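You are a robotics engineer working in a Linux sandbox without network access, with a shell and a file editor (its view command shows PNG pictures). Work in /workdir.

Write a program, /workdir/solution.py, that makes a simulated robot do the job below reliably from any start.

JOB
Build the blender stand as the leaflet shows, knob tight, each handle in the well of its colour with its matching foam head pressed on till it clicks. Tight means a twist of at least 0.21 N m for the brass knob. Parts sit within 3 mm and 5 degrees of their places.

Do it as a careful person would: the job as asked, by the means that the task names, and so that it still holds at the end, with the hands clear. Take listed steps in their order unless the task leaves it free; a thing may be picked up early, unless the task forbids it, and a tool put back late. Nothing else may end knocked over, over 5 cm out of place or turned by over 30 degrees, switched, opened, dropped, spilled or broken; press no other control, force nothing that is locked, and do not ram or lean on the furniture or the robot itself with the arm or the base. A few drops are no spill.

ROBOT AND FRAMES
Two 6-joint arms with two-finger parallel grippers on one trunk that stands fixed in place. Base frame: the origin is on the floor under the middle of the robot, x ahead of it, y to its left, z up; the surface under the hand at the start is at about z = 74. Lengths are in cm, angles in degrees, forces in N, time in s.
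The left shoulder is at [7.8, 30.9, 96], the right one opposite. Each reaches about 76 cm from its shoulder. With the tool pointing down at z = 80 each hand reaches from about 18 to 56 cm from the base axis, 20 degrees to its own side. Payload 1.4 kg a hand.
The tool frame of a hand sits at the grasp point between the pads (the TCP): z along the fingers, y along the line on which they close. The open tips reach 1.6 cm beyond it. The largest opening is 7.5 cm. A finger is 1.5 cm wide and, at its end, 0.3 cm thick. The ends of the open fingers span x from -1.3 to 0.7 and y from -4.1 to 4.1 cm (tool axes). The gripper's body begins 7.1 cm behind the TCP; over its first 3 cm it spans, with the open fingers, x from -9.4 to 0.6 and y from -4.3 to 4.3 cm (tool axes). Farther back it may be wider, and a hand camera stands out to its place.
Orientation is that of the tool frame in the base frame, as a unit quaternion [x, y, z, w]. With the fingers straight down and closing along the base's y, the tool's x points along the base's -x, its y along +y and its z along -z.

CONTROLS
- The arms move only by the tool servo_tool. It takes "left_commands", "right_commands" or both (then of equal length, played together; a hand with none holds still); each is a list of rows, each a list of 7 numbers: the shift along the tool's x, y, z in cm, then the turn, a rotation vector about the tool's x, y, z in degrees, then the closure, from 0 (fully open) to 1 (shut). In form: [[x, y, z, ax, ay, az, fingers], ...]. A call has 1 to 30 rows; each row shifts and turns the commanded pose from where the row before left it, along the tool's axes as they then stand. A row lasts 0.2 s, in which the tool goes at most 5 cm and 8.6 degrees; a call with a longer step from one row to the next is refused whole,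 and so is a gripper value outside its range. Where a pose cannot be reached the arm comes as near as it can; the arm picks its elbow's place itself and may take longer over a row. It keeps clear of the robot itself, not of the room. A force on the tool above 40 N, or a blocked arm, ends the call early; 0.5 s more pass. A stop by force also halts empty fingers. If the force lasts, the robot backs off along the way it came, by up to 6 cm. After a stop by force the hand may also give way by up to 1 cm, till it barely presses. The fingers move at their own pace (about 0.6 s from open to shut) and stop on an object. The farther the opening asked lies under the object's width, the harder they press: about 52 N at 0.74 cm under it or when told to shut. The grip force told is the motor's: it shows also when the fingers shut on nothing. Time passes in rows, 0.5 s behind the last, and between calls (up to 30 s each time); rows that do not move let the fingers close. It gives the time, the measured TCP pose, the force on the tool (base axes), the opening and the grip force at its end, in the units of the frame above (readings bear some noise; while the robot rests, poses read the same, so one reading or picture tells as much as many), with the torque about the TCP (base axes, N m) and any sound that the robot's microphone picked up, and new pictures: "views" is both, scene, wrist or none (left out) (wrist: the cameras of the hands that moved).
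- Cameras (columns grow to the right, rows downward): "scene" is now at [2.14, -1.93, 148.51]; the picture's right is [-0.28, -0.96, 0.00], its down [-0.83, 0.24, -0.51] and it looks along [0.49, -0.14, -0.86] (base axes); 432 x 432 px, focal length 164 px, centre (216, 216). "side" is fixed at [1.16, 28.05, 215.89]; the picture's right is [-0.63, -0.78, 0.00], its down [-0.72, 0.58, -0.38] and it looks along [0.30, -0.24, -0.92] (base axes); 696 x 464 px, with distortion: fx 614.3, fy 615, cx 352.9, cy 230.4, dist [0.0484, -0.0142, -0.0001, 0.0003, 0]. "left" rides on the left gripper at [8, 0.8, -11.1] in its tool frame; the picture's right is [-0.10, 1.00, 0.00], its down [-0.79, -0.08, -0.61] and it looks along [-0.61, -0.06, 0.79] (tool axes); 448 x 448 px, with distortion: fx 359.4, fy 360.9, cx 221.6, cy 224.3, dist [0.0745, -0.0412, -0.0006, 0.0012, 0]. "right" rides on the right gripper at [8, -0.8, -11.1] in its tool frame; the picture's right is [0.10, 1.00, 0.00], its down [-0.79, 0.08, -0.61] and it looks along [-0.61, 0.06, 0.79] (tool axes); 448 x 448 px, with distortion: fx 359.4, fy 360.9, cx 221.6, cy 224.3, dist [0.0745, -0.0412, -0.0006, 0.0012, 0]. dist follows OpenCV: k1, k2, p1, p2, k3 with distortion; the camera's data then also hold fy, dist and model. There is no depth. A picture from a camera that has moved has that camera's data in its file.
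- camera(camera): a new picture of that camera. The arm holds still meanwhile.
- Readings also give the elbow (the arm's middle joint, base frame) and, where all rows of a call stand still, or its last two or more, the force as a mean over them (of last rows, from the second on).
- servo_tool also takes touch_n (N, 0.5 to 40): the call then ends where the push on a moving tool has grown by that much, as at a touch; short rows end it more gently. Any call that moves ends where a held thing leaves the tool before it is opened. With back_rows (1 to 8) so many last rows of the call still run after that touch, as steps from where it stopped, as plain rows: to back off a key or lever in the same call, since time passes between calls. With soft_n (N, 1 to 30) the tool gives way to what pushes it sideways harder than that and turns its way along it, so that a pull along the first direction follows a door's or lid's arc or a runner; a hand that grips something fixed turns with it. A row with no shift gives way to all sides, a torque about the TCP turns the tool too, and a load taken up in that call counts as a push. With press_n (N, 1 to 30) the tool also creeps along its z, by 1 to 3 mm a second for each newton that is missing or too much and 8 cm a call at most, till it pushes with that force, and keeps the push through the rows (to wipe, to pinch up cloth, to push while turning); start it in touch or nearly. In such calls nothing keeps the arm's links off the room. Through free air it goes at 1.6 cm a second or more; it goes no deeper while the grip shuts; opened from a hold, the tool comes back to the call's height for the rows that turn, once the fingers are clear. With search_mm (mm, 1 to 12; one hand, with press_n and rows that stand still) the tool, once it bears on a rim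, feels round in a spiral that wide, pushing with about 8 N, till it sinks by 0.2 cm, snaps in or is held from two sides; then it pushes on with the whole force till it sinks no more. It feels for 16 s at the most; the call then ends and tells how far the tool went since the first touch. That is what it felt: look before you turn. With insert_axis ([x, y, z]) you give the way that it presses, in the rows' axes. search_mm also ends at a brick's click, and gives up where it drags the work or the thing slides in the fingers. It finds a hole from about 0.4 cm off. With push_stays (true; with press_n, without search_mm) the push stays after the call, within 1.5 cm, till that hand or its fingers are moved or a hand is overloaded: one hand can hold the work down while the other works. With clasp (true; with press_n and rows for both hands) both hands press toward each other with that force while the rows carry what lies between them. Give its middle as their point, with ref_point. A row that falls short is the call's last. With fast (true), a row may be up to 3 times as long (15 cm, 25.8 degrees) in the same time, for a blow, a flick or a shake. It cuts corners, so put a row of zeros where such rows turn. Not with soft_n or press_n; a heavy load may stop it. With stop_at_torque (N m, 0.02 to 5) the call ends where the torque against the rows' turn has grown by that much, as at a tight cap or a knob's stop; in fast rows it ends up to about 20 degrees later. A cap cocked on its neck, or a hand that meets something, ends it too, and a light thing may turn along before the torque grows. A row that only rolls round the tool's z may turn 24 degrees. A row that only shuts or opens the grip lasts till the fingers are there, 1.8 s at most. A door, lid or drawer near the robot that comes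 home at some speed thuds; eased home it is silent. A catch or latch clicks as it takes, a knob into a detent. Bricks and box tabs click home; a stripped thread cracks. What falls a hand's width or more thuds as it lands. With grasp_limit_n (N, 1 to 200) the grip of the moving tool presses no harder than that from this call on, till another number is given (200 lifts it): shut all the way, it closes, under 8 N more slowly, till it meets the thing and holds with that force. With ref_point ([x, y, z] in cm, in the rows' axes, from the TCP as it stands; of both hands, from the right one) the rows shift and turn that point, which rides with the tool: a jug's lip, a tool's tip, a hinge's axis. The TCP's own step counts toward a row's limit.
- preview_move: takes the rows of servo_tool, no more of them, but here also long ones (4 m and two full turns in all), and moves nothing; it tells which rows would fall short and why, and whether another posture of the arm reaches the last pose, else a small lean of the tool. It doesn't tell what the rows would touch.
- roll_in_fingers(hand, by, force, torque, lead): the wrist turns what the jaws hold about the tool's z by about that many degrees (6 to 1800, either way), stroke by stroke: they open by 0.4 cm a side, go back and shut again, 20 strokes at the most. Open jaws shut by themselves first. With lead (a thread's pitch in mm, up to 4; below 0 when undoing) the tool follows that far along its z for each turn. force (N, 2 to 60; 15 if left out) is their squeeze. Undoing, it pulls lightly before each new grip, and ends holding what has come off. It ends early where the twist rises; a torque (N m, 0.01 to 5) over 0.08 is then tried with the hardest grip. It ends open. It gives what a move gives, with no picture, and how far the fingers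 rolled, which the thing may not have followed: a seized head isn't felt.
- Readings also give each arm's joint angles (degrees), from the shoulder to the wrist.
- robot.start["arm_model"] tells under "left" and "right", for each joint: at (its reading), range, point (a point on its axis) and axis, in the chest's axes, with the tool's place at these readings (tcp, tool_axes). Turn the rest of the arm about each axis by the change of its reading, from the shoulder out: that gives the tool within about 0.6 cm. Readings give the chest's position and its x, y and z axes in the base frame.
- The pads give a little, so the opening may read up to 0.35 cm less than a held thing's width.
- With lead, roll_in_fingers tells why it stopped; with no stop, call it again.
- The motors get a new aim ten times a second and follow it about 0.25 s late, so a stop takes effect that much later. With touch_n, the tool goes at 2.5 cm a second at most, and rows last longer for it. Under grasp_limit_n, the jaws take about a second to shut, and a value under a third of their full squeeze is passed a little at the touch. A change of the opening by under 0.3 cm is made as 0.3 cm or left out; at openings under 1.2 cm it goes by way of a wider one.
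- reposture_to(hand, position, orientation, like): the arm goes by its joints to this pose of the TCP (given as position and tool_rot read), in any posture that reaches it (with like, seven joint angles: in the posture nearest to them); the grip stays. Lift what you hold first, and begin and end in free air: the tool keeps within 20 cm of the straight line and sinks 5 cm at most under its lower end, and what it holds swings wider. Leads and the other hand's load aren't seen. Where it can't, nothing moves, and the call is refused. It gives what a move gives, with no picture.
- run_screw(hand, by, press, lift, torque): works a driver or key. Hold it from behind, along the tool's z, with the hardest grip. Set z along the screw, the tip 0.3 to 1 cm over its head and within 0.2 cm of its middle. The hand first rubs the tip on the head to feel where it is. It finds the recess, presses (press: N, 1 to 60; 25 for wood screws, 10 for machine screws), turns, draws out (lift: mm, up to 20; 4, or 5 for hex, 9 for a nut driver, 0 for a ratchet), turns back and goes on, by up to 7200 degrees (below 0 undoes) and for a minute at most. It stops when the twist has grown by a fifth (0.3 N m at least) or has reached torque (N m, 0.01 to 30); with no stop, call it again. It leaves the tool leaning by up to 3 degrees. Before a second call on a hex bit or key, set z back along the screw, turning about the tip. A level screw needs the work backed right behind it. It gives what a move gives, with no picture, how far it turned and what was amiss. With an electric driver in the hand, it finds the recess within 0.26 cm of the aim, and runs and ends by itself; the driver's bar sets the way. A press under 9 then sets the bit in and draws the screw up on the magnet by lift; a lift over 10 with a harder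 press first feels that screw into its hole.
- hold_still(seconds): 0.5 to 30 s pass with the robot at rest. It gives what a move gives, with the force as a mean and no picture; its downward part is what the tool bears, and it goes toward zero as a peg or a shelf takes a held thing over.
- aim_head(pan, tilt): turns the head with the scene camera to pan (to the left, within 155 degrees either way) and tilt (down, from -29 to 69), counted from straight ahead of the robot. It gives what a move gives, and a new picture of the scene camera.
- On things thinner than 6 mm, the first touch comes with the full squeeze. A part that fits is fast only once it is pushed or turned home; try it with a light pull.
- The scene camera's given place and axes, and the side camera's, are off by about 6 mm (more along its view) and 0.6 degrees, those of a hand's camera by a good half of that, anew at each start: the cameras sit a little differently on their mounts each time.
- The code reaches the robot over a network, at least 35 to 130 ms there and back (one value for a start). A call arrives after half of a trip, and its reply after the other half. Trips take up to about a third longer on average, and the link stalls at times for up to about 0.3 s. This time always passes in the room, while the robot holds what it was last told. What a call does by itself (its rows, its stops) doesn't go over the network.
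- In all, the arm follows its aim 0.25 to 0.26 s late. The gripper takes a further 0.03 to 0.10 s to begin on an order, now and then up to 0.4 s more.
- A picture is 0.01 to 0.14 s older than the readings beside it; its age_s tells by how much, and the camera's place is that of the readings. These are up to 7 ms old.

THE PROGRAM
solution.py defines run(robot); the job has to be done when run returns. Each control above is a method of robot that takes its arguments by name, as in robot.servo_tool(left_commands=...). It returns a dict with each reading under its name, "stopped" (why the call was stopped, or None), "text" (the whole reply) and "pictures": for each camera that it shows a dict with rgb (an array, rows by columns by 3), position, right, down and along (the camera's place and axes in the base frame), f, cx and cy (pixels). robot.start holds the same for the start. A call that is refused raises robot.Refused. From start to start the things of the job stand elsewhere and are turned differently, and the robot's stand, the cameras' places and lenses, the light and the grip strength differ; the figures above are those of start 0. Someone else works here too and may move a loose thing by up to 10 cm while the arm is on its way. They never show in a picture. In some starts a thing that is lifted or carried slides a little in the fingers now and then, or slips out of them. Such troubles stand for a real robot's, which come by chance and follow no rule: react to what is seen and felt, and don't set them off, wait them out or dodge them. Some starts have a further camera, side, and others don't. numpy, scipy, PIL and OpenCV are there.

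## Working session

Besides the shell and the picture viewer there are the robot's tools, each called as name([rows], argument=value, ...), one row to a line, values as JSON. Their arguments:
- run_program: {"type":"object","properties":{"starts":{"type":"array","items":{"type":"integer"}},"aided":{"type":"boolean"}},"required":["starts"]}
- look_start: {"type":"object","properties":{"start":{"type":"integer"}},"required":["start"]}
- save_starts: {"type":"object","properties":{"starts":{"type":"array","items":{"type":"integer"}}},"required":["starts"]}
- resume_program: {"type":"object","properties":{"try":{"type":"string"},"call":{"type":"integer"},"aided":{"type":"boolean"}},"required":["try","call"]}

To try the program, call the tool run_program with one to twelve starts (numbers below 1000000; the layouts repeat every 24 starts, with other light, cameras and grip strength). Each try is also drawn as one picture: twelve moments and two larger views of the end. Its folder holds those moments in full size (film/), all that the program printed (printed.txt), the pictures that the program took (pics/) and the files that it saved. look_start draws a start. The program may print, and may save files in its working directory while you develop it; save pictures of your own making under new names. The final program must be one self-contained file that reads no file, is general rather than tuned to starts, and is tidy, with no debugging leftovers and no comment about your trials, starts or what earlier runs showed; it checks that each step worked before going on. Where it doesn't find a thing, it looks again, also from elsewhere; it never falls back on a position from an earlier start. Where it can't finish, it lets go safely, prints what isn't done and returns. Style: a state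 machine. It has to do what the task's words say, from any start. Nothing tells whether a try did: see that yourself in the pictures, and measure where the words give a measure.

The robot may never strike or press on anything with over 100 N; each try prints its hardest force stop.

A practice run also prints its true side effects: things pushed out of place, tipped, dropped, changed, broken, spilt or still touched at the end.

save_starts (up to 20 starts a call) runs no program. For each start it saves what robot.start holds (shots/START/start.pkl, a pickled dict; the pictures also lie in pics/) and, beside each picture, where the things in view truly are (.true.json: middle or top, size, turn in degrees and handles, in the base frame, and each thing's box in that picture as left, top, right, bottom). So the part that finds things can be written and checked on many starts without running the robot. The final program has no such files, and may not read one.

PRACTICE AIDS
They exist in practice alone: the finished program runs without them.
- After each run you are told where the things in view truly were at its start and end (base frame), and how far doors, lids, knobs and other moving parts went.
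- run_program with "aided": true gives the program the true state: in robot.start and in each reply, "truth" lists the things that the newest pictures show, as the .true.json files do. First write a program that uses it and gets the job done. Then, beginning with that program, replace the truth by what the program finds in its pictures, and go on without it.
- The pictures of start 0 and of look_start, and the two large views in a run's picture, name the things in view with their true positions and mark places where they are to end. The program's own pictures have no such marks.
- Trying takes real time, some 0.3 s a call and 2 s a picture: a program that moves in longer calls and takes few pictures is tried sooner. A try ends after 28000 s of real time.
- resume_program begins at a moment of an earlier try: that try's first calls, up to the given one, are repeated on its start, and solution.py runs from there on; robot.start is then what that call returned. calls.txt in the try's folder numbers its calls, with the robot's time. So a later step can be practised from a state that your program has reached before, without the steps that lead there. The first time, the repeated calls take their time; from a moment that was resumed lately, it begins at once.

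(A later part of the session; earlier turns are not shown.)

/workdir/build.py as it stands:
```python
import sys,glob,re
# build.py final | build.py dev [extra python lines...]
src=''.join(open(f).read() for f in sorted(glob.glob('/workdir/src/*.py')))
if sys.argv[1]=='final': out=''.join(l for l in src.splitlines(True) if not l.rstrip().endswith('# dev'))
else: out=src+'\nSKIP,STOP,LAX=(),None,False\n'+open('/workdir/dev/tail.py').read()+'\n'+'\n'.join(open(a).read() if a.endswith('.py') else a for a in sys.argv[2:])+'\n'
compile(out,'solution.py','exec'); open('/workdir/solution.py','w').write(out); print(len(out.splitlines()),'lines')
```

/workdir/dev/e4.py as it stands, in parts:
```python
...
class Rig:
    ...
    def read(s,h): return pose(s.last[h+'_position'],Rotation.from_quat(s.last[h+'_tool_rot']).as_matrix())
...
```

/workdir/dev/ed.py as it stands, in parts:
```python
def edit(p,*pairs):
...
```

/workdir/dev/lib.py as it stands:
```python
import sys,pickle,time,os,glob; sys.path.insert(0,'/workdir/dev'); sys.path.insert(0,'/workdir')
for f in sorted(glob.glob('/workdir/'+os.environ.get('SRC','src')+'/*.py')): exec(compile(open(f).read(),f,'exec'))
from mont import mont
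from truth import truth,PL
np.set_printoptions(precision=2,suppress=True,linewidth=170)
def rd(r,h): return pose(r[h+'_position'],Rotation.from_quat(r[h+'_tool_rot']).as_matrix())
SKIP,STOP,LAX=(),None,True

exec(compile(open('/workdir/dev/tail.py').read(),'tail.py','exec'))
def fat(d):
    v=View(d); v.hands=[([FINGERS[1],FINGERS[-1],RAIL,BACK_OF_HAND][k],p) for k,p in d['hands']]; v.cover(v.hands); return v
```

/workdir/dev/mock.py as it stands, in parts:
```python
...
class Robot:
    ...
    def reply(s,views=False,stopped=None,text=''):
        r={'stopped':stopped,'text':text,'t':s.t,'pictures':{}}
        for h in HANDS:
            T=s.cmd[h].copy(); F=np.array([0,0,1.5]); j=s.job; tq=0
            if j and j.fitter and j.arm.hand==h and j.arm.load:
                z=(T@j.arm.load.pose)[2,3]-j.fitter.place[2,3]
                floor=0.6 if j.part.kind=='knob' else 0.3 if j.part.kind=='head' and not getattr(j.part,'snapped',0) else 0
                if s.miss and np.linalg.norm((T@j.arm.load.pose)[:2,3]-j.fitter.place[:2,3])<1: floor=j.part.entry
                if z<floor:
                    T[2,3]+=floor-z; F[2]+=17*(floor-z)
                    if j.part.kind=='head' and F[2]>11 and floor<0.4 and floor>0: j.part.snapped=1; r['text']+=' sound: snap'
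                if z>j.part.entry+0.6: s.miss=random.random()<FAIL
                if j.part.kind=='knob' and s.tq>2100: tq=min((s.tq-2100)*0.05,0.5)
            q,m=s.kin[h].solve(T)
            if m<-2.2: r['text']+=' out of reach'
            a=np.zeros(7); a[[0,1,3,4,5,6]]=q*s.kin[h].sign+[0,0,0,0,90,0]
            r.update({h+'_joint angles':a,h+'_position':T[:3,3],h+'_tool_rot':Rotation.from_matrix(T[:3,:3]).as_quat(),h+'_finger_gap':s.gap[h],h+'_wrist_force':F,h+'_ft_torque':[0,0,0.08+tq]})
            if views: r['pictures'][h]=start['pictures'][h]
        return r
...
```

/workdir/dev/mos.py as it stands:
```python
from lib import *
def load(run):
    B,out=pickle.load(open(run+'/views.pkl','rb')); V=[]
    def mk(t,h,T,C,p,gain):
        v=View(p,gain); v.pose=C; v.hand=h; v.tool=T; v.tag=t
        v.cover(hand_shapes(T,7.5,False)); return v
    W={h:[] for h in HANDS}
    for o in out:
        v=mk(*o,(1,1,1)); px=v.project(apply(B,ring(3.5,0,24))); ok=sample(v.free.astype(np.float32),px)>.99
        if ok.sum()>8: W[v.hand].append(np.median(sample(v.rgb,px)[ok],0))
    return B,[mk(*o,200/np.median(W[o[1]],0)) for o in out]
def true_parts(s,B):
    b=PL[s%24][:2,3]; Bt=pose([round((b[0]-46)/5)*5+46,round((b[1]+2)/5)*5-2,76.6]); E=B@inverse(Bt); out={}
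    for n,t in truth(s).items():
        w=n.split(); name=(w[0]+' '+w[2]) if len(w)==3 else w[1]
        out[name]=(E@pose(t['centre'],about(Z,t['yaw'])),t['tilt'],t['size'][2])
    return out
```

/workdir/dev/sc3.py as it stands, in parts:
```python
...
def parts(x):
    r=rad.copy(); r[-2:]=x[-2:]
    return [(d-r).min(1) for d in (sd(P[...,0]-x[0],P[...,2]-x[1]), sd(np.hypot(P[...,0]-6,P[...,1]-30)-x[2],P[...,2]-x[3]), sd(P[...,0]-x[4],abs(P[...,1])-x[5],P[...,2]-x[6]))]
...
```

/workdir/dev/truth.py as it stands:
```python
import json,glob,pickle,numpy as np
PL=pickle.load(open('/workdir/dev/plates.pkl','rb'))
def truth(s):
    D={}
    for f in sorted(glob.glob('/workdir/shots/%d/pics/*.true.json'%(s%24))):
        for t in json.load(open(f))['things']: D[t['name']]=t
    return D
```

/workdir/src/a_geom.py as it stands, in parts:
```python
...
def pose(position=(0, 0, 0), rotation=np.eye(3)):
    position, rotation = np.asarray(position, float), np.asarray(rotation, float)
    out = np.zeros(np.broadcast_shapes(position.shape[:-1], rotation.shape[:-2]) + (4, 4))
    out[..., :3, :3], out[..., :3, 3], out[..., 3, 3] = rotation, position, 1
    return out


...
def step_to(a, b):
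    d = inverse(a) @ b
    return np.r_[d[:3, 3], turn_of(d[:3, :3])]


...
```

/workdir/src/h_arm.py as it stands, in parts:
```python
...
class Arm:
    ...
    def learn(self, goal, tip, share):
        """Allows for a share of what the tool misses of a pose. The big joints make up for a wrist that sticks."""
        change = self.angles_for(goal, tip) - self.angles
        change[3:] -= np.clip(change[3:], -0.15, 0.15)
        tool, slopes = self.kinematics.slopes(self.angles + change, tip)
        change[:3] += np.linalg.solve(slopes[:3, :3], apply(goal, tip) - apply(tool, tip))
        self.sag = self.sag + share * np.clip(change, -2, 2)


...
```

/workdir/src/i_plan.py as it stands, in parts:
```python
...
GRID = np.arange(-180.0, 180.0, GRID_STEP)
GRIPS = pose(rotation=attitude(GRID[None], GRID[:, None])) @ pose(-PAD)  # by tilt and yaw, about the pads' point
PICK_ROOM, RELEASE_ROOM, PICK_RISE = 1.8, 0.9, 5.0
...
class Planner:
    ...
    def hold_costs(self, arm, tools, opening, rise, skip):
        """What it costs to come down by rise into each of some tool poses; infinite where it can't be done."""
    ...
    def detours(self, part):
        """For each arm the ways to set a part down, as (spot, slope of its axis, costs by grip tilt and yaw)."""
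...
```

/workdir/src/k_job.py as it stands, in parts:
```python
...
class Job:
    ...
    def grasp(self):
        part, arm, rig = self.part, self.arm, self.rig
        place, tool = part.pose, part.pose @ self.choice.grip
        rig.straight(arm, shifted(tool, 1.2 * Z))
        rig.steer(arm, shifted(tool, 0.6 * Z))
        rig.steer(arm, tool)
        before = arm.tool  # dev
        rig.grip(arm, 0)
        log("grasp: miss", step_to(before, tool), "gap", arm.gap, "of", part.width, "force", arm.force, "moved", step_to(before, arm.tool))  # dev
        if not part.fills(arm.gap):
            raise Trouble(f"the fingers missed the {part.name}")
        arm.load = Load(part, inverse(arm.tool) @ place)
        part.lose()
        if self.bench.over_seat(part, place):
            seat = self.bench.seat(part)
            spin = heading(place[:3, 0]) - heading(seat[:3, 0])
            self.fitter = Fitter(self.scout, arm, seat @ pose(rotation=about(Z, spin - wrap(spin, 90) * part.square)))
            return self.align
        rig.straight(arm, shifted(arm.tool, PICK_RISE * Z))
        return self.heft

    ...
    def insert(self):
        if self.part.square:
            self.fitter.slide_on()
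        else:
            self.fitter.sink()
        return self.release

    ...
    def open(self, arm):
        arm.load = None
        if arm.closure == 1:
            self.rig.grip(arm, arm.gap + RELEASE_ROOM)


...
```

```bash
cd /workdir/dev && sed -n 189,262p /tmp/mock0.txt | cut -c1-170
```

```text
   0 put True [46.00 -7.00 86.40] slope 0.00 angles [-42.54 45.06 66.00 38.86 1.22 2.24] tilt 30.10
   0 -- align knob
   0 observer 49.14 [-29.54 0.00 5.21]
   0    to 3.08 [-0.02 0.07 -0.06 -0.09 0.02 0.31] F [0.00 0.00 1.50] T [0.00 0.00 0.08] rise 3.02
   0    to 2.82 [0.08 0.02 -0.00 -0.02 -0.22 0.17] F [0.00 0.00 1.50] T [0.00 0.00 0.08] rise 2.81
   0    to 2.55 [0.06 0.01 -0.01 -0.02 -0.16 0.15] F [0.00 0.00 1.50] T [0.00 0.00 0.08] rise 2.54
   0   sight: change [0.00 0.00 0.00 0.00 0.00 0.00] share 1.00 200 at [0.06 0.01 2.54 -0.02 -0.16 0.15] [0.10 0.10]
   0    to 2.24 [0.03 0.00 -0.05 -0.03 -0.09 0.15] F [0.00 0.00 1.50] T [0.00 0.00 0.08] rise 2.19
   0    to 1.95 [0.02 0.00 -0.07 -0.03 -0.04 0.15] F [0.00 0.00 1.50] T [0.00 0.00 0.08] rise 1.87
   0    to 1.65 [0.01 0.00 -0.09 -0.04 -0.00 0.15] F [0.00 0.00 1.50] T [0.00 0.00 0.08] rise 1.56
   0   sight: change [0.00 0.00 0.00 0.00 0.00 0.00] share 1.00 200 at [0.01 0.00 1.56 -0.04 -0.00 0.15] [0.10 0.10]
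   0 -- screw_on knob
   0    to 1.45 [0.00 0.00 -0.08 -0.04 -0.01 0.15] F [0.00 0.00 1.50] T [0.00 0.00 0.08] rise 1.37
   0    to 1.14 [-0.01 -0.00 -0.13 -0.05 0.06 0.15] F [0.00 0.00 1.50] T [0.00 0.00 0.08] rise 1.00
   0    to 0.90 [-0.01 -0.00 -0.12 -0.05 0.05 0.15] F [0.00 0.00 1.50] T [0.00 0.00 0.08] rise 0.78
   0    to 0.67 [-0.02 -0.00 -0.07 -0.05 0.06 0.15] F [0.00 0.00 2.52] T [0.00 0.00 0.08] rise 0.61
   0    to 0.43 [-0.02 -0.00 0.17 -0.05 0.11 0.15] F [0.00 0.00 7.24] T [0.00 0.00 0.08] rise 0.72
   0   turner 60.00 -55.00
   0   stroke 55.33 False twist 0.08 F [0.00 0.00 3.35] miss [0.13 -0.30 -0.08 0.63 0.21 -0.37] gap 2.86
   0   stroke 171.51 False twist 0.08 F [0.00 0.00 3.23] miss [0.03 -0.21 -0.05 0.41 -0.05 -0.24] gap 2.86
   0   stroke 287.63 False twist 0.08 F [0.00 0.00 3.85] miss [-0.04 -0.15 -0.05 0.26 -0.22 -0.15] gap 2.86
   0   stroke 403.71 False twist 0.08 F [0.00 0.00 4.89] miss [-0.09 -0.12 -0.05 0.16 -0.33 -0.09] gap 2.86
   0   stroke 519.76 False twist 0.08 F [0.00 0.00 6.31] miss [-0.13 -0.10 -0.07 0.11 -0.39 -0.06] gap 2.86
   0   stroke 635.80 False twist 0.08 F [0.00 0.00 8.11] miss [-0.15 -0.10 -0.09 0.10 -0.43 -0.06] gap 2.86
   0   stroke 751.83 False twist 0.08 F [0.00 0.00 10.26] miss [-0.17 -0.11 -0.12 0.11 -0.43 -0.06] gap 2.86
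   0   stroke 867.84 False twist 0.08 F [0.00 0.00 12.76] miss [-0.18 -0.12 -0.15 0.14 -0.43 -0.08] gap 2.86
   0   stroke 983.86 False twist 0.08 F [0.00 0.00 15.61] miss [-0.19 -0.14 -0.18 0.18 -0.41 -0.11] gap 2.86
   0   stroke 1099.86 False twist 0.08 F [0.00 0.00 18.79] miss [-0.20 -0.17 -0.22 0.23 -0.39 -0.13] gap 2.86
   0   stroke 1215.87 False twist 0.08 F [0.00 0.00 22.32] miss [-0.20 -0.20 -0.25 0.28 -0.36 -0.16] gap 2.86
   0   stroke 1331.87 False twist 0.08 F [0.00 0.00 26.18] miss [-0.21 -0.23 -0.29 0.32 -0.34 -0.19] gap 2.86
   0   stroke 1447.87 False twist 0.08 F [0.00 0.00 30.38] miss [-0.22 -0.25 -0.32 0.36 -0.32 -0.21] gap 2.86
   0   stroke 1563.87 False twist 0.08 F [0.00 0.00 34.91] miss [-0.22 -0.26 -0.35 0.39 -0.30 -0.22] gap 2.86
   0   stroke 1679.87 False twist 0.08 F [0.00 0.00 39.78] miss [-0.24 -0.28 -0.38 0.40 -0.29 -0.23] gap 2.86
   0   stroke 1795.87 False twist 0.08 F [0.00 0.00 45.02] miss [-0.24 -0.30 -0.41 0.43 -0.28 -0.25] gap 2.86
   0   stroke 1911.87 False twist 0.08 F [0.00 0.00 50.63] miss [-0.25 -0.32 -0.45 0.45 -0.26 -0.26] gap 2.86
   0   stroke 2027.87 False twist 0.08 F [0.00 0.00 56.60] miss [-0.26 -0.34 -0.48 0.47 -0.25 -0.27] gap 2.86
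   0   stroke 2143.87 False twist 0.08 F [0.00 0.00 62.93] miss [-0.26 -0.36 -0.52 0.48 -0.25 -0.28] gap 2.86
   0   stroke 2259.87 False twist 0.08 F [0.00 0.00 69.59] miss [-0.27 -0.38 -0.55 0.49 -0.25 -0.28] gap 2.86
   0   stroke 2375.87 False twist 0.08 F [0.00 0.00 76.58] miss [-0.28 -0.39 -0.58 0.48 -0.25 -0.28] gap 2.86
   0   stroke 2491.87 False twist 0.08 F [0.00 0.00 83.88] miss [-0.30 -0.40 -0.61 0.45 -0.26 -0.26] gap 2.86
   0   stroke 2607.86 False twist 0.08 F [0.00 0.00 91.48] miss [-0.31 -0.40 -0.64 0.43 -0.28 -0.25] gap 2.86
   0   stroke 2723.86 False twist 0.08 F [0.00 0.00 99.37] miss [-0.32 -0.41 -0.67 0.41 -0.29 -0.24] gap 2.86
   0   stroke 2839.86 False twist 0.08 F [0.00 0.00 107.57] miss [-0.34 -0.41 -0.70 0.40 -0.30 -0.23] gap 2.86
   0   stroke 2955.86 False twist 0.08 F [0.00 0.00 116.09] miss [-0.35 -0.42 -0.73 0.39 -0.30 -0.23] gap 2.86
   0   stroke 3071.86 False twist 0.08 F [0.00 0.00 124.93] miss [-0.36 -0.44 -0.76 0.39 -0.30 -0.23] gap 2.86
   0   stroke 3187.86 False twist 0.08 F [0.00 0.00 134.09] miss [-0.37 -0.45 -0.79 0.40 -0.30 -0.23] gap 2.86
   0   stroke 3303.86 False twist 0.08 F [0.00 0.00 143.56] miss [-0.38 -0.47 -0.82 0.40 -0.29 -0.23] gap 2.86
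   0   stroke 3419.86 False twist 0.08 F [0.00 0.00 153.36] miss [-0.39 -0.49 -0.85 0.41 -0.29 -0.24] gap 2.86
   0   stroke 3535.86 False twist 0.08 F [0.00 0.00 163.47] miss [-0.39 -0.50 -0.89 0.42 -0.28 -0.24] gap 2.86
   0   stroke 3651.86 False twist 0.08 F [0.00 0.00 173.90] miss [-0.40 -0.52 -0.92 0.43 -0.28 -0.25] gap 2.86
   0   stroke 3767.86 False twist 0.08 F [0.00 0.00 184.65] miss [-0.41 -0.54 -0.95 0.44 -0.27 -0.25] gap 2.86
   0   stroke 3883.85 False twist 0.08 F [0.00 0.00 195.72] miss [-0.42 -0.56 -0.98 0.44 -0.27 -0.26] gap 2.86
   0   stroke 3999.85 False twist 0.08 F [0.00 0.00 207.11] miss [-0.43 -0.58 -1.02 0.45 -0.27 -0.26] gap 2.86
   0   stroke 4115.85 False twist 0.08 F [0.00 0.00 218.82] miss [-0.44 -0.60 -1.05 0.46 -0.26 -0.26] gap 2.86
   0   stroke 4231.85 False twist 0.08 F [0.00 0.00 230.86] miss [-0.44 -0.61 -1.08 0.46 -0.26 -0.27] gap 2.86
   0 PRINT Trouble: the knob doesn't get tight.
   0 -- recover knob
   0 -- choose knob
   0 -- locate knob
   0 inspect knob [45.80 -6.78 87.00] slope 0.22 yaw 0.00 share 1.00 200 like 1.00 [0.22 0.22 0.22] [2.00 2.00 2.00]
   0 -- plan knob
   0 -- approach knob
   0 pick right cost 0.00 angles [30.33 39.26 71.19 54.41 0.24 0.27] tilt 15.15
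   0 hover [0.00 0.00 0.00] share 1.00 200
   0 -- grasp knob
   0 grasp: miss [-0.00 -0.00 -0.18 0.00 -0.00 0.17] gap 2.86 of 2.96 force [0.00 0.00 1.50] moved [0.00 0.00 0.00 0.00 0.00 0.00]
   0 -- align knob
   0 observer -47.64 [-27.99 7.50 7.76]
   0   sight: change [0.00 0.00 0.00 0.00 0.00 0.00] share 1.00 200 at [-0.20 0.22 0.60 -0.06 -0.21 -0.00] [0.10 0.10]
   0   sight: change [0.00 0.00 0.00 0.00 0.00 0.00] share 1.00 200 at [-0.20 0.22 0.60 -0.06 -0.21 -0.00] [0.10 0.10]
   0 -- screw_on knob
   0   turner 60.00 -60.00
   0   stroke 60.34 False twist 0.08 F [0.00 0.00 3.97] miss [0.06 -0.27 -0.14 0.71 0.13 -0.19] gap 2.86
   0   stroke 181.51 False twist 0.08 F [0.00 0.00 5.43] miss [-0.02 -0.20 -0.15 0.55 -0.09 -0.15] gap 2.86
```

```bash
cd /workdir/dev && sed -n 296,314p /tmp/mock0.txt | cut -c1-170; sed -i "s/floor=0.6 if j.part.kind=='knob'/floor=0.6-min(s.tq,2150)\/3600 if j.part.kind=='knob'/" mock.py && (timeout 560 python mock.py 0 0 2>&1 | tail -20) & (sleep 1; cd /workdir/dev; timeout 560 python mock.py 11 0.25 2>&1 | tail -20); wait
```

```text
   0 PRINT Trouble: the knob doesn't get tight.
   0 -- recover knob
   0 -- choose knob
   0 -- locate knob
   0 inspect knob [45.66 -7.19 87.00] slope 0.15 yaw 0.00 share 1.00 200 like 1.00 [0.15 0.15 0.15] [2.00 2.00 2.00]
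   0 -- plan knob
   0 -- approach knob
   0 pick right cost 0.00 angles [29.85 38.51 72.41 54.00 -0.16 -0.11] tilt 15.07
   0 hover [0.00 0.00 0.00] share 1.00 200
   0 -- grasp knob
   0 grasp: miss [-0.88 0.01 -8.92 -0.10 4.69 -0.07] gap 2.86 of 2.96 force [0.00 0.00 1.50] moved [0.00 0.00 0.00 0.00 0.00 0.00]
   0 -- align knob
   0 observer -94.62 [-12.69 21.97 9.23]
   0   sight: change [0.00 0.00 0.00 0.00 0.00 0.00] share 1.00 200 at [-0.34 -0.19 0.60 0.15 0.00 -0.00] [0.10 0.10]
   0   sight: change [0.00 0.00 0.00 0.00 0.00 0.00] share 1.00 200 at [-0.34 -0.19 0.60 0.15 0.00 -0.00] [0.10 0.10]
   0 -- screw_on knob
   0   turner 0.00 0.00
   0 PRINT Trouble: no room to turn the knob.
   0 -- recover knob
The stand is built.
sim 1728.200000000134 calls 1026 cpu 36.69244337081909
Trouble: no way to take the yellow head.
Trouble: no way to take the yellow head.
Trouble: no way to take the yellow head.
Trouble: no way to take the yellow head.
Trouble: no way to take the yellow head.
Trouble: no way to take the yellow head.
Trouble: no way to take the yellow head.
Trouble: no way to take the yellow head.
Not done: yellow head.
sim 1712.2000000001285 calls 1027 cpu 46.408686876297
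```

```bash
cd /workdir/dev && grep -n "yellow head\|shut in" /tmp/mock11.txt | head -20 | cut -c1-170; python t3.py 11; python -c "
from truth import *
for n,t in truth(11).items(): print(n,t['centre'],t['tilt'])"
```

```text
3:   0 shut in []
744:   0 -- locate yellow head
745:   0 inspect yellow head [67.96 -6.67 76.34] slope 173.00 yaw 31.89 share 1.00 200 like 1.00 [173.00 173.00 173.00] [2.00 2.00 2.00]
746:   0 -- plan yellow head
747:   0 PRINT Trouble: no way to take the yellow head.
748:   0 -- recover yellow head
749:   0 -- open_up yellow head
750:   0 -- choose yellow head
751:   0 -- locate yellow head
753:   0 inspect yellow head [67.96 -6.67 76.34] slope 173.00 yaw 31.89 share 1.00 200 like 1.00 [173.00 173.00 173.00] [2.00 2.00 2.00]
754:   0 -- plan yellow head
755:   0 PRINT Trouble: no way to take the yellow head.
756:   0 -- recover yellow head
757:   0 -- open_up yellow head
758:   0 -- choose yellow head
759:   0 -- locate yellow head
761:   0 inspect yellow head [67.96 -6.67 76.34] slope 173.00 yaw 31.89 share 1.00 200 like 1.00 [173.00 173.00 173.00] [2.00 2.00 2.00]
762:   0 -- plan yellow head
763:   0 PRINT Trouble: no way to take the yellow head.
764:   0 -- recover yellow head
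11 [51. -2.] yellow head r c27 t45 DOWN100 8s
thick spacer [57.3, 29.8, 76.5] 0
holed disc [54.5, -25.5, 76.0] 0
slim sleeve [63.7, 9.7, 76.8] 0
red blender handle [32.0, 22.5, 79.0] 0
orange blender handle [49.4, 24.6, 79.0] 0
yellow blender handle [41.9, 13.1, 79.0] 0
green blender handle [29.0, 28.7, 78.2] 0
teal blender handle [59.4, 19.9, 79.0] 0
blue blender handle [34.0, 7.3, 79.0] 0
purple blender handle [52.8, 19.4, 79.0] 0
pink blender handle [30.3, 2.9, 79.0] 0
brass knob [53.1, 13.0, 75.8] 0
red foam head [39.7, -15.6, 75.9] 0
orange foam head [48.7, -37.2, 75.6] 21
yellow foam head [68.0, -6.8, 75.2] 173
green foam head [38.1, -20.8, 75.9] 0
```

```bash
cd /workdir/dev && cat >> mock.py <<'E'
if len(sys.argv)>3: exec(open(sys.argv[3]).read())
E
cat > /tmp/dbg.py <<'E'
P=job.planner; b=job.bench; p=b.parts['yellow head']; pr=__builtins__.print
grips=pose(p.grip*Z)@GRIPS
for arm in job.rig.arms:
    c=P.hold_costs(arm,p.pose@grips,p.width+PICK_ROOM,PICK_RISE,(p.name,)); pr(arm.hand,np.isfinite(c).sum(),c.min(),[ (GRID[i],GRID[j]) for i,j in zip(*np.where(np.isfinite(c)))][:20])
    pr([(s,sl,np.isfinite(t).sum(),GRID[np.isfinite(t).any(1)]) for s,sl,t in P.detours(p)[arm] if abs(sl)>70][:12])
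pr(p.pose)
E
timeout 560 python mock.py 11 0 /tmp/dbg.py 2>&1 | tail -12 | cut -c1-1500
```

```text
Trouble: no way to take the yellow head.
Trouble: no way to take the yellow head.
Not done: yellow head.
sim 1663.400000000126 calls 987 cpu 44.937182664871216
left 0 inf []
[(array([33. , -0.4, 74.8]), 80, np.int64(670), array([ 40.,  45.,  50.,  55.,  60.,  65.,  70.,  75.,  80.,  85.,  90.,  95., 100., 105., 110., 115., 120., 125., 130., 135., 140.])), (array([33. , -0.4, 74.8]), 90, np.int64(670), array([ 50.,  55.,  60.,  65.,  70.,  75.,  80.,  85.,  90.,  95., 100., 105., 110., 115., 120., 125., 130., 135., 140., 145., 150.])), (array([33. , -0.4, 74.8]), 100, np.int64(670), array([ 60.,  65.,  70.,  75.,  80.,  85.,  90.,  95., 100., 105., 110., 115., 120., 125., 130., 135., 140., 145., 150., 155., 160.])), (array([33. , -0.4, 74.8]), -80, np.int64(666), array([-120., -115., -110., -105., -100.,  -95.,  -90.,  -85.,  -80.,  -75.,  -70.,  -65.,  -60.,  -55.,  -50.,  -45.,  -40.,  -35.,  -30.,  -25.,  -20.])), (array([33. , -0.4, 74.8]), -90, np.int64(666), array([-130., -125., -120., -115., -110., -105., -100.,  -95.,  -90.,  -85.,  -80.,  -75.,  -70.,  -65.,  -60.,  -55.,  -50.,  -45.,  -40.,  -35.,  -30.])), (array([33. , -0.4, 74.8]), -100, np.int64(666), array([-140., -135., -130., -125., -120., -115., -110., -105., -100.,  -95.,  -90.,  -85.,  -80.,  -75.,  -70.,  -65.,  -60.,  -55.,  -50.,  -45.,  -40.])), (array([33. , -5.2, 74.8]), 80, np.int64(622), array([ 40.,  45.,  50.,  55.,  60.,  65.,  70.,  75.,  80.,  85.,  90.,  95., 100., 105., 110., 115., 120., 125., 130., 135., 140.])), (array([33. , -5.2, 74.8]), 90, np.int64(622), array([ 50.,  55.,  60.,  65.,  70.,  75.,  80.,  85.,  90.,  95., 100., 105., 110., 115., 120., 125., 
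right 0 inf []
[(array([33. , -0.4, 74.8]), 80, np.int64(653), array([ 40.,  45.,  50.,  55.,  60.,  65.,  70.,  75.,  80.,  85.,  90.,  95., 100., 105., 110., 115., 120., 125., 130., 135., 140.])), (array([33. , -0.4, 74.8]), 90, np.int64(653), array([ 50.,  55.,  60.,  65.,  70.,  75.,  80.,  85.,  90.,  95., 100., 105., 110., 115., 120., 125., 130., 135., 140., 145., 150.])), (array([33. , -0.4, 74.8]), 100, np.int64(653), array([ 60.,  65.,  70.,  75.,  80.,  85.,  90.,  95., 100., 105., 110., 115., 120., 125., 130., 135., 140., 145., 150., 155., 160.])), (array([33. , -0.4, 74.8]), -80, np.int64(677), array([-120., -115., -110., -105., -100.,  -95.,  -90.,  -85.,  -80.,  -75.,  -70.,  -65.,  -60.,  -55.,  -50.,  -45.,  -40.,  -35.,  -30.,  -25.,  -20.])), (array([33. , -0.4, 74.8]), -90, np.int64(677), array([-130., -125., -120., -115., -110., -105., -100.,  -95.,  -90.,  -85.,  -80.,  -75.,  -70.,  -65.,  -60.,  -55.,  -50.,  -45.,  -40.,  -35.,  -30.])), (array([33. , -0.4, 74.8]), -100, np.int64(677), array([-140., -135., -130., -125., -120., -115., -110., -105., -100.,  -95.,  -90.,  -85.,  -80.,  -75.,  -70.,  -65.,  -60.,  -55.,  -50.,  -45.,  -40.])), (array([33. , -5.2, 74.8]), 80, np.int64(739), array([ 40.,  45.,  50.,  55.,  60.,  65.,  70.,  75.,  80.,  85.,  90.,  95., 100., 105., 110., 115., 120., 125., 130., 135., 140.])), (array([33. , -5.2, 74.8]), 90, np.int64(739), array([ 50.,  55.,  60.,  65.,  70.,  75.,  80.,  85.,  90.,  95., 100., 105., 110., 115., 120., 125., 
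[[ 0.85  0.53  0.03 67.96]
 [ 0.53 -0.84 -0.12 -6.67]
 [-0.03  0.12 -0.99 76.34]
 [ 0.    0.    0.    1.  ]]
```

```bash
cd /workdir && cat dev/ed.py && python - <<'E'
import sys; sys.path.insert(0,'dev')
from ed import edit
edit('h_arm.py',"self.sag = self.sag + share * np.clip(change, -2, 2)","self.sag = np.clip(self.sag + share * np.clip(change, -2, 2), -6, 6)")
edit('k_job.py','"moved", step_to(before, arm.tool))  # dev','"moved", step_to(before, arm.tool), "sag", arm.sag)  # dev')
E
python build.py dev && rm -rf src017 && cp -r src src017
```

```text
def edit(p,*pairs):
    p='/workdir/src/'+p; s=open(p).read()
    for a,b in zip(pairs[::2],pairs[1::2]):
        if isinstance(a,tuple):
            assert s.count(a[0])==1,(p,s.count(a[0]),a); i=s.index(a[0]); j=s.index(a[1],i+1) if a[1] else len(s); s=s[:i]+b+s[j:]
        else:
            assert s.count(a)==1,(p,s.count(a),a); s=s.replace(a,b)
    open(p,'w').write(s)
2410 lines
```

run_program(starts=[5,6,15,19,21,23,35,41,46,25,36,34])

```text
start 5: the simulator could not run this start; take another

start 6: the program ran to its end; ended at 3054 s after 1408 calls; force stops 0; side effects: none; picture: runs/017_start6/film.png
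truly, at the start (base frame, cm): thick spacer middle [57.9, 17.4, 76.5], turned -143.0 degrees; holed disc middle [61.9, -35.2, 76.0], turned -116.0 degrees; slim sleeve middle [36.3, 31.0, 76.8], turned -29.0 degrees; red blender handle middle [56.2, 26.3, 79.0], turned -156.0 degrees; orange blender handle middle [66.8, 26.9, 79.0], turned 89.0 degrees; yellow blender handle middle [56.0, 11.1, 79.0], turned 24.0 degrees; green blender handle middle [34.0, 5.3, 78.2], turned 151.0 degrees; teal blender handle middle [42.6, 25.4, 79.0], turned -170.0 degrees; blue blender handle middle [40.4, 8.5, 79.0], turned 35.0 degrees; purple blender handle middle [34.1, -5.0, 78.2], turned -101.0 degrees; pink blender handle middle [35.5, 24.0, 79.0], turned -153.0 degrees; brass knob middle [39.7, 3.1, 75.8], turned -172.0 degrees; red foam head middle [34.0, -29.0, 75.6], turned 156.0 degrees; orange foam head middle [48.5, -37.3, 75.5], turned 69.0 degrees; yellow foam head middle [40.1, -24.4, 75.9], turned -16.0 degrees; green foam head middle [34.1, -9.5, 75.6], turned -22.0 degrees
truly, at the end (base frame, cm): thick spacer middle [56.0, -2.1, 78.3], turned 179.0 degrees; holed disc middle [56.0, -2.1, 81.2], turned -92.0 degrees; slim sleeve middle [56.0, -2.1, 84.4], turned -94.0 degrees; red blender handle middle [49.7, -1.9, 80.2], turned 177.0 degrees; orange blender handle middle [51.4, -6.4, 80.2], turned 46.0 degrees; yellow blender handle middle [55.8, -8.3, 80.2], turned 21.0 degrees; green blender handle middle [60.2, -6.6, 80.2], turned 142.0 degrees; teal blender handle middle [62.1, -2.3, 80.2], turned 121.0 degrees; blue blender handle middle [60.4, 2.2, 80.2], turned 24.0 degrees; purple blender handle middle [56.1, 4.1, 80.2], turned -86.0 degrees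; pink blender handle middle [51.7, 2.4, 80.2], turned -172.0 degrees; brass knob middle [56.0, -2.1, 87.4], turned 105.0 degrees; red foam head middle [49.7, -1.9, 85.0], turned -111.0 degrees; orange foam head middle [51.5, -6.4, 85.0], turned 143.0 degrees; yellow foam head middle [55.8, -8.4, 85.1], turned 2.0 degrees; green foam head middle [60.2, -6.6, 85.0], turned -64.0 degrees

start 15: the program ran to its end; ended at 2540 s after 1219 calls; force stops 0; side effects: stand orange on the floor; picture: runs/017_start15/film.png
truly, at the start (base frame, cm): thick spacer middle [56.2, 20.6, 76.5], turned 174.0 degrees; holed disc middle [59.5, -25.5, 76.0], turned -90.0 degrees; slim sleeve middle [68.3, 13.2, 76.8], turned -84.0 degrees; red blender handle middle [68.3, 27.2, 79.0], turned 166.0 degrees; orange blender handle middle [36.5, 30.5, 79.0], turned 120.0 degrees; yellow blender handle middle [45.5, 13.7, 79.0], turned 125.0 degrees; green blender handle middle [35.9, 24.5, 79.0], turned 149.0 degrees; teal blender handle middle [59.1, 27.3, 79.0], turned 136.0 degrees; blue blender handle middle [58.2, 11.1, 79.0], turned -147.0 degrees; purple blender handle middle [57.1, 15.9, 79.0], turned 139.0 degrees; pink blender handle middle [35.5, 9.8, 79.0], turned -35.0 degrees; brass knob middle [63.0, 13.0, 75.8], turned -90.0 degrees; red foam head middle [46.1, -18.6, 75.9], turned -177.0 degrees; orange foam head middle [46.3, -23.8, 75.9], turned 64.0 degrees; yellow foam head middle [42.7, -9.7, 75.9], turned -75.0 degrees; green foam head middle [37.0, -1.6, 75.9], turned 9.0 degrees
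truly, at the end (base frame, cm): thick spacer middle [56.0, -2.7, 78.3], turned 173.0 degrees; holed disc middle [55.9, -2.7, 81.2], turned -97.0 degrees; slim sleeve middle [55.9, -2.7, 84.4], turned -98.0 degrees; red blender handle middle [49.8, -2.1, 80.2], turned 148.0 degrees; orange blender handle middle [13.0, 40.7, 1.1], turned -116.0 degrees; yellow blender handle middle [55.1, -8.8, 80.2], turned 97.0 degrees; green blender handle middle [59.9, -7.6, 80.3], turned -11.0 degrees; teal blender handle middle [62.1, -3.4, 80.2], turned 65.0 degrees; blue blender handle middle [60.8, 1.1, 80.2], turned -154.0 degrees; purple blender handle middle [56.7, 3.5, 80.2], turned 121.0 degrees; pink blender handle middle [52.1, 2.2, 80.2], turned -31.0 degrees; brass knob middle [55.9, -2.7, 87.4], turned -126.0 degrees; red foam head middle [46.1, -18.6, 75.9], turned -177.0 degrees; orange foam head middle [46.6, -23.8, 75.9], turned 64.0 degrees; yellow foam head middle [42.7, -9.7, 75.9], turned -75.0 degrees; green foam head middle [37.0, -1.6, 75.9], turned 9.0 degrees

start 19: the program did not end by itself; ended at 79 s after 52 calls; force stops 0; side effects: none; picture: runs/017_start19/film.png
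truly, at the start (base frame, cm): thick spacer middle [52.0, 16.2, 76.5], turned -71.0 degrees; holed disc middle [54.5, -30.5, 76.0], turned -90.0 degrees; slim sleeve middle [63.4, 13.0, 76.8], turned -73.0 degrees; red blender handle middle [42.3, 17.5, 79.0], turned 101.0 degrees; orange blender handle middle [41.7, 22.1, 79.0], turned -157.0 degrees; yellow blender handle middle [34.1, -3.2, 79.0], turned -29.0 degrees; green blender handle middle [52.3, 10.6, 79.0], turned 102.0 degrees; teal blender handle middle [28.2, 28.4, 78.2], turned -116.0 degrees; blue blender handle middle [41.2, 7.8, 79.0], turned 99.0 degrees; purple blender handle middle [31.1, 17.4, 79.0], turned 180.0 degrees; pink blender handle middle [51.8, 20.6, 79.0], turned -177.0 degrees; brass knob middle [58.0, 8.0, 75.8], turned -90.0 degrees; red foam head middle [35.2, -16.1, 75.9], turned 109.0 degrees; orange foam head middle [36.9, -31.2, 75.9], turned 135.0 degrees; yellow foam head middle [43.9, -41.8, 75.7], turned 175.0 degrees; green foam head middle [30.3, -23.6, 75.9], turned -79.0 degrees
truly, at the end (base frame, cm): thick spacer middle [52.0, 16.2, 76.5], turned -71.0 degrees; holed disc middle [54.5, -30.5, 76.0], turned -90.0 degrees; slim sleeve middle [63.4, 13.0, 76.8], turned -73.0 degrees; red blender handle middle [42.3, 17.5, 79.0], turned 101.0 degrees; orange blender handle middle [41.7, 22.1, 79.0], turned -157.0 degrees; yellow blender handle middle [34.1, -3.2, 79.0], turned -29.0 degrees; green blender handle middle [52.3, 10.6, 79.0], turned 102.0 degrees; teal blender handle middle [28.2, 28.4, 78.2], turned -116.0 degrees; blue blender handle middle [41.2, 7.8, 79.0], turned 99.0 degrees; purple blender handle middle [31.1, 17.4, 79.0], turned 180.0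 degrees; pink blender handle middle [51.8, 20.6, 79.0], turned -177.0 degrees; brass knob middle [58.0, 8.0, 75.8], turned -90.0 degrees; red foam head middle [35.2, -16.1, 75.9], turned 109.0 degrees; orange foam head middle [36.9, -31.2, 75.9], turned 135.0 degrees; yellow foam head middle [43.9, -41.8, 75.7], turned 175.0 degrees; green foam head middle [30.3, -23.6, 75.9], turned -79.0 degrees

start 21: the simulator could not run this start; take another

start 23: the simulator could not run this start; take another

start 35: the simulator could not run this start; take another

start 41: the program ran to its end; ended at 273 s after 117 calls; force stops 0; side effects: none; picture: runs/017_start41/film.png
truly, at the start (base frame, cm): thick spacer middle [50.4, 13.2, 76.5], turned -156.0 degrees; holed disc middle [51.6, -46.2, 76.0], turned 92.0 degrees; slim sleeve middle [61.1, 2.9, 76.1], turned -160.0 degrees; red blender handle middle [25.5, 0.6, 79.0], turned -53.0 degrees; orange blender handle middle [57.9, 16.9, 79.0], turned -151.0 degrees; yellow blender handle middle [30.5, 2.2, 79.0], turned -90.0 degrees; green blender handle middle [26.2, -8.6, 79.0], turned 12.0 degrees; teal blender handle middle [37.5, 17.5, 79.0], turned 44.0 degrees; blue blender handle middle [29.7, -14.0, 79.0], turned 11.0 degrees; purple blender handle middle [47.8, 6.9, 79.0], turned -118.0 degrees; pink blender handle middle [45.4, 17.5, 79.0], turned 70.0 degrees; brass knob middle [53.0, 3.0, 75.8], turned -90.0 degrees; red foam head middle [31.5, -35.8, 75.9], turned 17.0 degrees; orange foam head middle [40.1, -47.2, 75.6], turned 105.0 degrees; yellow foam head middle [57.6, -30.7, 75.9], turned 175.0 degrees; green foam head middle [45.8, -30.0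, 75.9], turned 134.0 degrees
truly, at the end (base frame, cm): thick spacer middle [50.4, 13.2, 76.5], turned -156.0 degrees; holed disc middle [51.6, -46.2, 76.0], turned 92.0 degrees; slim sleeve middle [61.1, 2.9, 76.1], turned -160.0 degrees; red blender handle middle [25.5, 0.6, 79.0], turned -53.0 degrees; orange blender handle middle [57.9, 16.9, 79.0], turned -151.0 degrees; yellow blender handle middle [30.5, 2.2, 79.0], turned -90.0 degrees; green blender handle middle [26.2, -8.6, 79.0], turned 12.0 degrees; teal blender handle middle [37.5, 17.5, 79.0], turned 44.0 degrees; blue blender handle middle [29.7, -14.0, 79.0], turned 11.0 degrees; purple blender handle middle [47.8, 6.9, 79.0], turned -118.0 degrees; pink blender handle middle [45.4, 17.5, 79.0], turned 70.0 degrees; brass knob middle [53.0, 3.0, 75.8], turned -90.0 degrees; red foam head middle [31.5, -35.8, 75.9], turned 17.0 degrees; orange foam head middle [40.1, -47.2, 75.6], turned 105.0 degrees; yellow foam head middle [57.6, -30.7, 75.9], turned 175.0 degrees; green foam head middle [45.8, -30.0, 75.9], turned 134.0 degrees

start 46: the simulator could not run this start; take another

start 25: the simulator could not run this start; take another

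start 36: the program ran to its end; ended at 2836 s after 1287 calls; force stops 1, the hardest at 58 N; side effects: none; picture: runs/017_start36/film.png
truly, at the start (base frame, cm): thick spacer middle [46.9, 30.7, 76.5], turned 61.0 degrees; holed disc middle [51.1, -18.7, 76.0], turned -44.0 degrees; slim sleeve middle [25.2, 15.7, 76.8], turned -142.0 degrees; red blender handle middle [35.7, 34.8, 79.0], turned -46.0 degrees; orange blender handle middle [58.4, 27.5, 79.0], turned -140.0 degrees; yellow blender handle middle [53.3, 15.2, 79.0], turned -93.0 degrees; green blender handle middle [62.3, 21.1, 77.5], turned 126.0 degrees; teal blender handle middle [51.8, 25.6, 79.0], turned 15.0 degrees; blue blender handle middle [30.3, 4.7, 79.0], turned 49.0 degrees; purple blender handle middle [25.7, 22.6, 79.0], turned 147.0 degrees; pink blender handle middle [25.8, 32.4, 79.0], turned -121.0 degrees; brass knob middle [48.0, 15.4, 75.8], turned -170.0 degrees; red foam head middle [29.2, -8.2, 75.9], turned 1.0 degrees; orange foam head middle [34.3, -32.0, 75.6], turned -56.0 degrees; yellow foam head middle [36.2, -21.4, 75.9], turned 94.0 degrees; green foam head middle [30.7, -19.0, 75.9], turned -116.0 degrees
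truly, at the end (base frame, cm): thick spacer middle [46.5, 2.8, 78.3], turned -17.0 degrees; holed disc middle [46.5, 2.8, 81.2], turned -14.0 degrees; slim sleeve middle [46.5, 2.8, 84.4], turned 165.0 degrees; red blender handle middle [40.5, 4.3, 80.2], turned -92.0 degrees; orange blender handle middle [41.1, -0.4, 80.2], turned -177.0 degrees; yellow blender handle middle [45.0, -3.2, 80.2], turned -149.0 degrees; green blender handle middle [49.6, -2.5, 80.2], turned 158.0 degrees; teal blender handle middle [52.5, 1.3, 80.2], turned -15.0 degrees; blue blender handle middle [51.9, 6.0, 80.2], turned 98.0 degrees; purple blender handle middle [48.0, 8.9, 80.2], turned -92.0 degrees; pink blender handle middle [43.3, 8.2, 80.2], turned -52.0 degrees; brass knob middle [46.5, 2.8, 87.4], turned 134.0 degrees; red foam head middle [40.6, 4.3, 85.0], turned 17.0 degrees; orange foam head middle [41.2, -0.4, 85.1], turned 42.0 degrees; yellow foam head middle [45.0, -3.2, 85.1], turned 83.0 degrees; green foam head middle [49.7, -2.5, 85.0], turned -111.0 degrees

start 34: the simulator could not run this start; take another
```

```bash
cd /workdir && ls runs | tail -14; for s in 6 15 19 41 36; do echo "== $s"; cat runs/017_start$s/printed.txt | tail -5; grep -n "PRINT\|CRASH\|cpu" runs/017_start$s/log.txt | cut -c1-160 | head -40; done; free -m; nproc
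```

```text
016_start4
016_start9
017_start15
017_start19
017_start21
017_start23
017_start25
017_start34
017_start35
017_start36
017_start41
017_start46
017_start5
017_start6
== 6
34:  64 PRINT Trouble: the fingers missed the spacer.
925:1072 PRINT Trouble: the right arm fell short.
1040:1223 PRINT Trouble: the teal handle is nowhere to be seen.
1055:1285 PRINT Trouble: the teal handle is nowhere to be seen.
1066:1339 PRINT Trouble: the teal handle is nowhere to be seen.
1078:1393 PRINT Trouble: no way to take the teal handle.
1087:1407 PRINT Trouble: no way to take the teal handle.
1092:1408 PRINT Not done: teal handle.
1093:1408 cpu 363.61 sim 3053.70
== 15
210: 239 PRINT Trouble: the knob isn't where it was.
220: 246 PRINT Trouble: the knob isn't where it was.
417: 563 PRINT Trouble: the fingers missed the green handle.
429: 577 PRINT Trouble: the fingers missed the green handle.
616: 803 PRINT Trouble: no way to take the orange handle.
629: 859 PRINT Trouble: no way to take the orange handle.
643: 919 PRINT Trouble: the orange handle is nowhere to be seen.
700: 974 PRINT Trouble: the green handle isn't where it was.
796:1056 PRINT Trouble: the right arm was stopped (stopped in row 4 (right hand): the held thing left the tool; the commanded pose is now the measured one).
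858:1162 PRINT Trouble: the orange handle is nowhere to be seen.
871:1218 PRINT Trouble: the orange handle is nowhere to be seen.
876:1219 PRINT Not done: orange handle, teal head, blue head, purple head, pink head, red head, orange head, yellow head, green head.
877:1219 cpu 281.98 sim 2540.40
== 19
== 41
32:  60 PRINT Trouble: the spacer isn't where it was.
43:  68 PRINT Trouble: the spacer isn't where it was.
54:  76 PRINT Trouble: the spacer isn't where it was.
65:  84 PRINT Trouble: the spacer isn't where it was.
76:  92 PRINT Trouble: the spacer isn't where it was.
87: 100 PRINT Trouble: the spacer isn't where it was.
98: 108 PRINT Trouble: the spacer isn't where it was.
109: 116 PRINT Trouble: the spacer isn't where it was.
114: 117 PRINT Not done: spacer, disc, sleeve, knob, teal handle, blue handle, purple handle, pink handle, red handle, orange handle, yellow handle, green handl
115: 117 cpu 77.16 sim 273.00
== 36
88: 118 PRINT Trouble: the disc isn't where it was.
259: 361 PRINT Trouble: the fingers missed the knob.
475: 629 PRINT Trouble: the fingers missed the purple handle.
634: 771 PRINT Trouble: the left arm was stopped (stopped in row 5 (left hand): the force on the tool passed its limit at 58 N (the readings are from after the 
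636: 771 PRINT Trouble: the left arm can't follow a straight line.
1678:1287 PRINT The stand is built.
1679:1287 cpu 368.70 sim 2836.20
               total        used        free      shared  buff/cache   available
Mem:            3984         294        3778          13          70        3690
Swap:              0           0           0
2
```

```bash
cd /workdir && for s in 5 21 23 35 46 25 34 19; do echo "== $s: $(ls runs/017_start$s | tr '\n' ' ') pics $(ls runs/017_start$s/pics 2>/dev/null | wc -l)"; tail -3 runs/017_start$s/log.txt 2>/dev/null | cut -c1-200; tail -3 runs/017_start$s/printed.txt 2>/dev/null| cut -c1-300; tail -1 runs/017_start$s/calls.txt 2>/dev/null | cut -c1-150; done; ls -la --time-style=full-iso runs/017_start*/log.txt; df -h /workdir | tail -1; du -sh runs; dmesg 2>/dev/null | tail -5; cat dev/replay.py
```

```text
== 5: log.txt pics printed.txt solution.py  pics 58
  52 found teal handle 0.59 [25.19 24.16 79.17] 0.00
  52 found orange handle 0.45 [27.38 18.45 78.41] 37.55
  52 found green handle 0.60 [60.09 4.75 78.09] 0.00
== 21: log.txt pics printed.txt solution.py  pics 58
  52 found yellow handle 0.79 [30.24 0.28 78.87] 0.00
  52 found green handle 0.80 [29.22 -15.22 78.95] 0.00
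  52 found spacer 0.87 [58.98 -1.24 76.19] 0.00
== 23: log.txt pics printed.txt solution.py  pics 58
  52 found disc 0.93 [48.12 -32.06 75.85] 0.00
  52 found blue handle 0.74 [42.27 6.28 79.16] 0.00
  52 found red handle 0.79 [27.46 -4.83 79.17] 0.00
== 35: log.txt pics printed.txt solution.py  pics 58
  52 found green head 0.90 [37.76 -20.78 76.01] 0.00
  52 found sleeve 0.76 [63.58 10.04 76.79] 0.00
  52 found green handle 0.60 [28.74 29.01 78.20] 0.00
== 46: log.txt pics printed.txt solution.py  pics 58
  52 found pink head 0.86 [38.93 -43.45 75.80] 0.00
  52 found red head 0.87 [34.56 -7.28 75.07] 0.00
  52 found orange head 0.79 [35.32 -48.19 75.28] 0.00
== 25: log.txt pics printed.txt solution.py  pics 58
  52 found purple handle 0.87 [46.90 10.83 79.17] 0.00
  52 found pink handle 0.83 [63.84 22.63 78.91] 0.00
  52 found yellow handle 0.84 [58.13 6.24 78.87] 0.00
== 34: log.txt pics printed.txt solution.py  pics 58
  52 found orange handle 0.75 [64.08 33.52 78.93] 0.00
  52 found yellow handle 0.79 [35.89 22.13 79.08] 0.00
  52 found green handle 0.77 [61.54 22.04 78.98] 0.00
== 19: calls.txt film film.png log.txt pics printed.txt solution.py  pics 58
  52 found orange head 0.91 [35.92 -31.86 75.91] 0.00
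  52 found yellow head 0.89 [42.65 -42.87 75.50] 0.00
  52 found green head 0.89 [29.51 -24.09 75.73] 0.00
52 79.2 s servo_tool
-rw-r--r-- 1 agent agent  70347 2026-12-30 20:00:06.725752878 +0000 runs/017_start15/log.txt
-rw-r--r-- 1 agent agent    950 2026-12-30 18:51:19.141578784 +0000 runs/017_start19/log.txt
-rw-r--r-- 1 agent agent    381 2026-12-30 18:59:33.037599615 +0000 runs/017_start21/log.txt
-rw-r--r-- 1 agent agent    279 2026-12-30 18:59:55.033600543 +0000 runs/017_start23/log.txt
-rw-r--r-- 1 agent agent    443 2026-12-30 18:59:41.937599991 +0000 runs/017_start25/log.txt
-rw-r--r-- 1 agent agent    548 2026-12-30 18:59:49.405600306 +0000 runs/017_start34/log.txt
-rw-r--r-- 1 agent agent   1162 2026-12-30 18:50:52.025577640 +0000 runs/017_start35/log.txt
-rw-r--r-- 1 agent agent 122822 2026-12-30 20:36:23.353844685 +0000 runs/017_start36/log.txt
-rw-r--r-- 1 agent agent   5148 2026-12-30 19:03:09.361608740 +0000 runs/017_start41/log.txt
-rw-r--r-- 1 agent agent    595 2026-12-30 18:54:10.669586019 +0000 runs/017_start46/log.txt
-rw-r--r-- 1 agent agent   1160 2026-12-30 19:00:47.881602772 +0000 runs/017_start5/log.txt
-rw-r--r-- 1 agent agent  87198 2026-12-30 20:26:30.329819672 +0000 runs/017_start6/log.txt
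/dev/vda        252G  5.7G   76G   7% /
1.9G	runs
"""replay.py RUN [first last]: runs the current source on a recorded try; draws the fits of calls first..last into v/show.png"""
from lib import *
import lib
class End(BaseException): pass
class Replay:
    class Refused(Exception): pass
    def __init__(s,run,last=10**9):
        s.run=run; s.L=pickle.load(open(run+'/log.pkl','rb')); s.num=dict(zip([i for i,l in enumerate(s.L) if l[2]['pictures']],sorted({int(os.path.basename(f).split('_')[0]) for f in glob.glob(run+'/pics/*.png')}))); s.i=0; s.last=last; s.start=s.get(0)
    def get(s,i):
        r=dict(s.L[i][2]); r['pictures']={c:dict(p,rgb=cv2.imread('%s/pics/%03d_%s.png'%(s.run,s.num[i],c))[...,::-1].copy()) for c,p in r['pictures'].items()}
        return r
    def __getattr__(s,name):
        def call(**kw):
            s.i+=1
            if s.i>=len(s.L) or s.i>s.last: raise End()
            n,k,_=s.L[s.i]
            if n!=name or set(k)!=set(kw): print('DIVERGED at',s.i); raise End()
            DEV['n']=s.i; return s.get(s.i)
        return call
def overlay(view,shape,place,others=(),half=3.2,size=330):
    c=apply(place,np.mean([p.middle for p in shape.pieces],0)); half=max(half,max(p.radius+np.linalg.norm(apply(place,p.middle)-c) for p in shape.pieces)*1.15)
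    px=view.project(c); k=size/2/(half*view.focal[0]/np.linalg.norm(c-view.eye))
    M=np.array([[-k,0,size/2+k*px[0]],[0,-k,size/2+k*px[1]]])
    im=cv2.warpAffine(np.clip(view.rgb,0,255).astype(np.uint8)[...,::-1].copy(),M,(size,size),flags=cv2.INTER_CUBIC)
    for sh,pl,col in [(s,p,(0,255,255)) for s,p in others]+[(shape,place,(255,0,255))]:
        for pts,_,_,_ in sh.marks(view,pl,view.hands+[(s,p) for s,p in list(others)+[(shape,place)] if s is not sh]):
            for q in view.project(apply(pl,pts))@M[:,:2].T+M[:,2]: cv2.circle(im,tuple(np.rint(q).astype(int).tolist()),1,col,-1)
    return im
def replay(run,first=0,last=10**9,tags=None,quiet=False,out='/workdir/v/show.png',cols=5):
    ims=[]
    def sh(tag,views,shape,place,others):
        if DEV['n']>=first and (tags is None or tag in tags):
            for v in views:
                im=overlay(v,shape,place,others); cv2.putText(im,'%d %s'%(DEV['n'],tag),(3,14),0,.5,(0,0,255),2); ims.append(im)
    DEV['show']=sh; job=Job(Replay(run,last)); DEV['job']=job
    g=vars(lib); old=g['log']; g['log']=lambda *a: old(*a) if DEV['n']>=first and not quiet else None
    try: job.run()
    except End: pass
    g['log']=old
    if ims: mont(ims[:30],cols,out)
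    return job
if __name__=='__main__':
    a=sys.argv; replay('/workdir/runs/'+a[1],int(a[2]) if len(a)>2 else 0,int(a[3]) if len(a)>3 else 10**9,a[4].split(',') if len(a)>4 else None,quiet=True)
```

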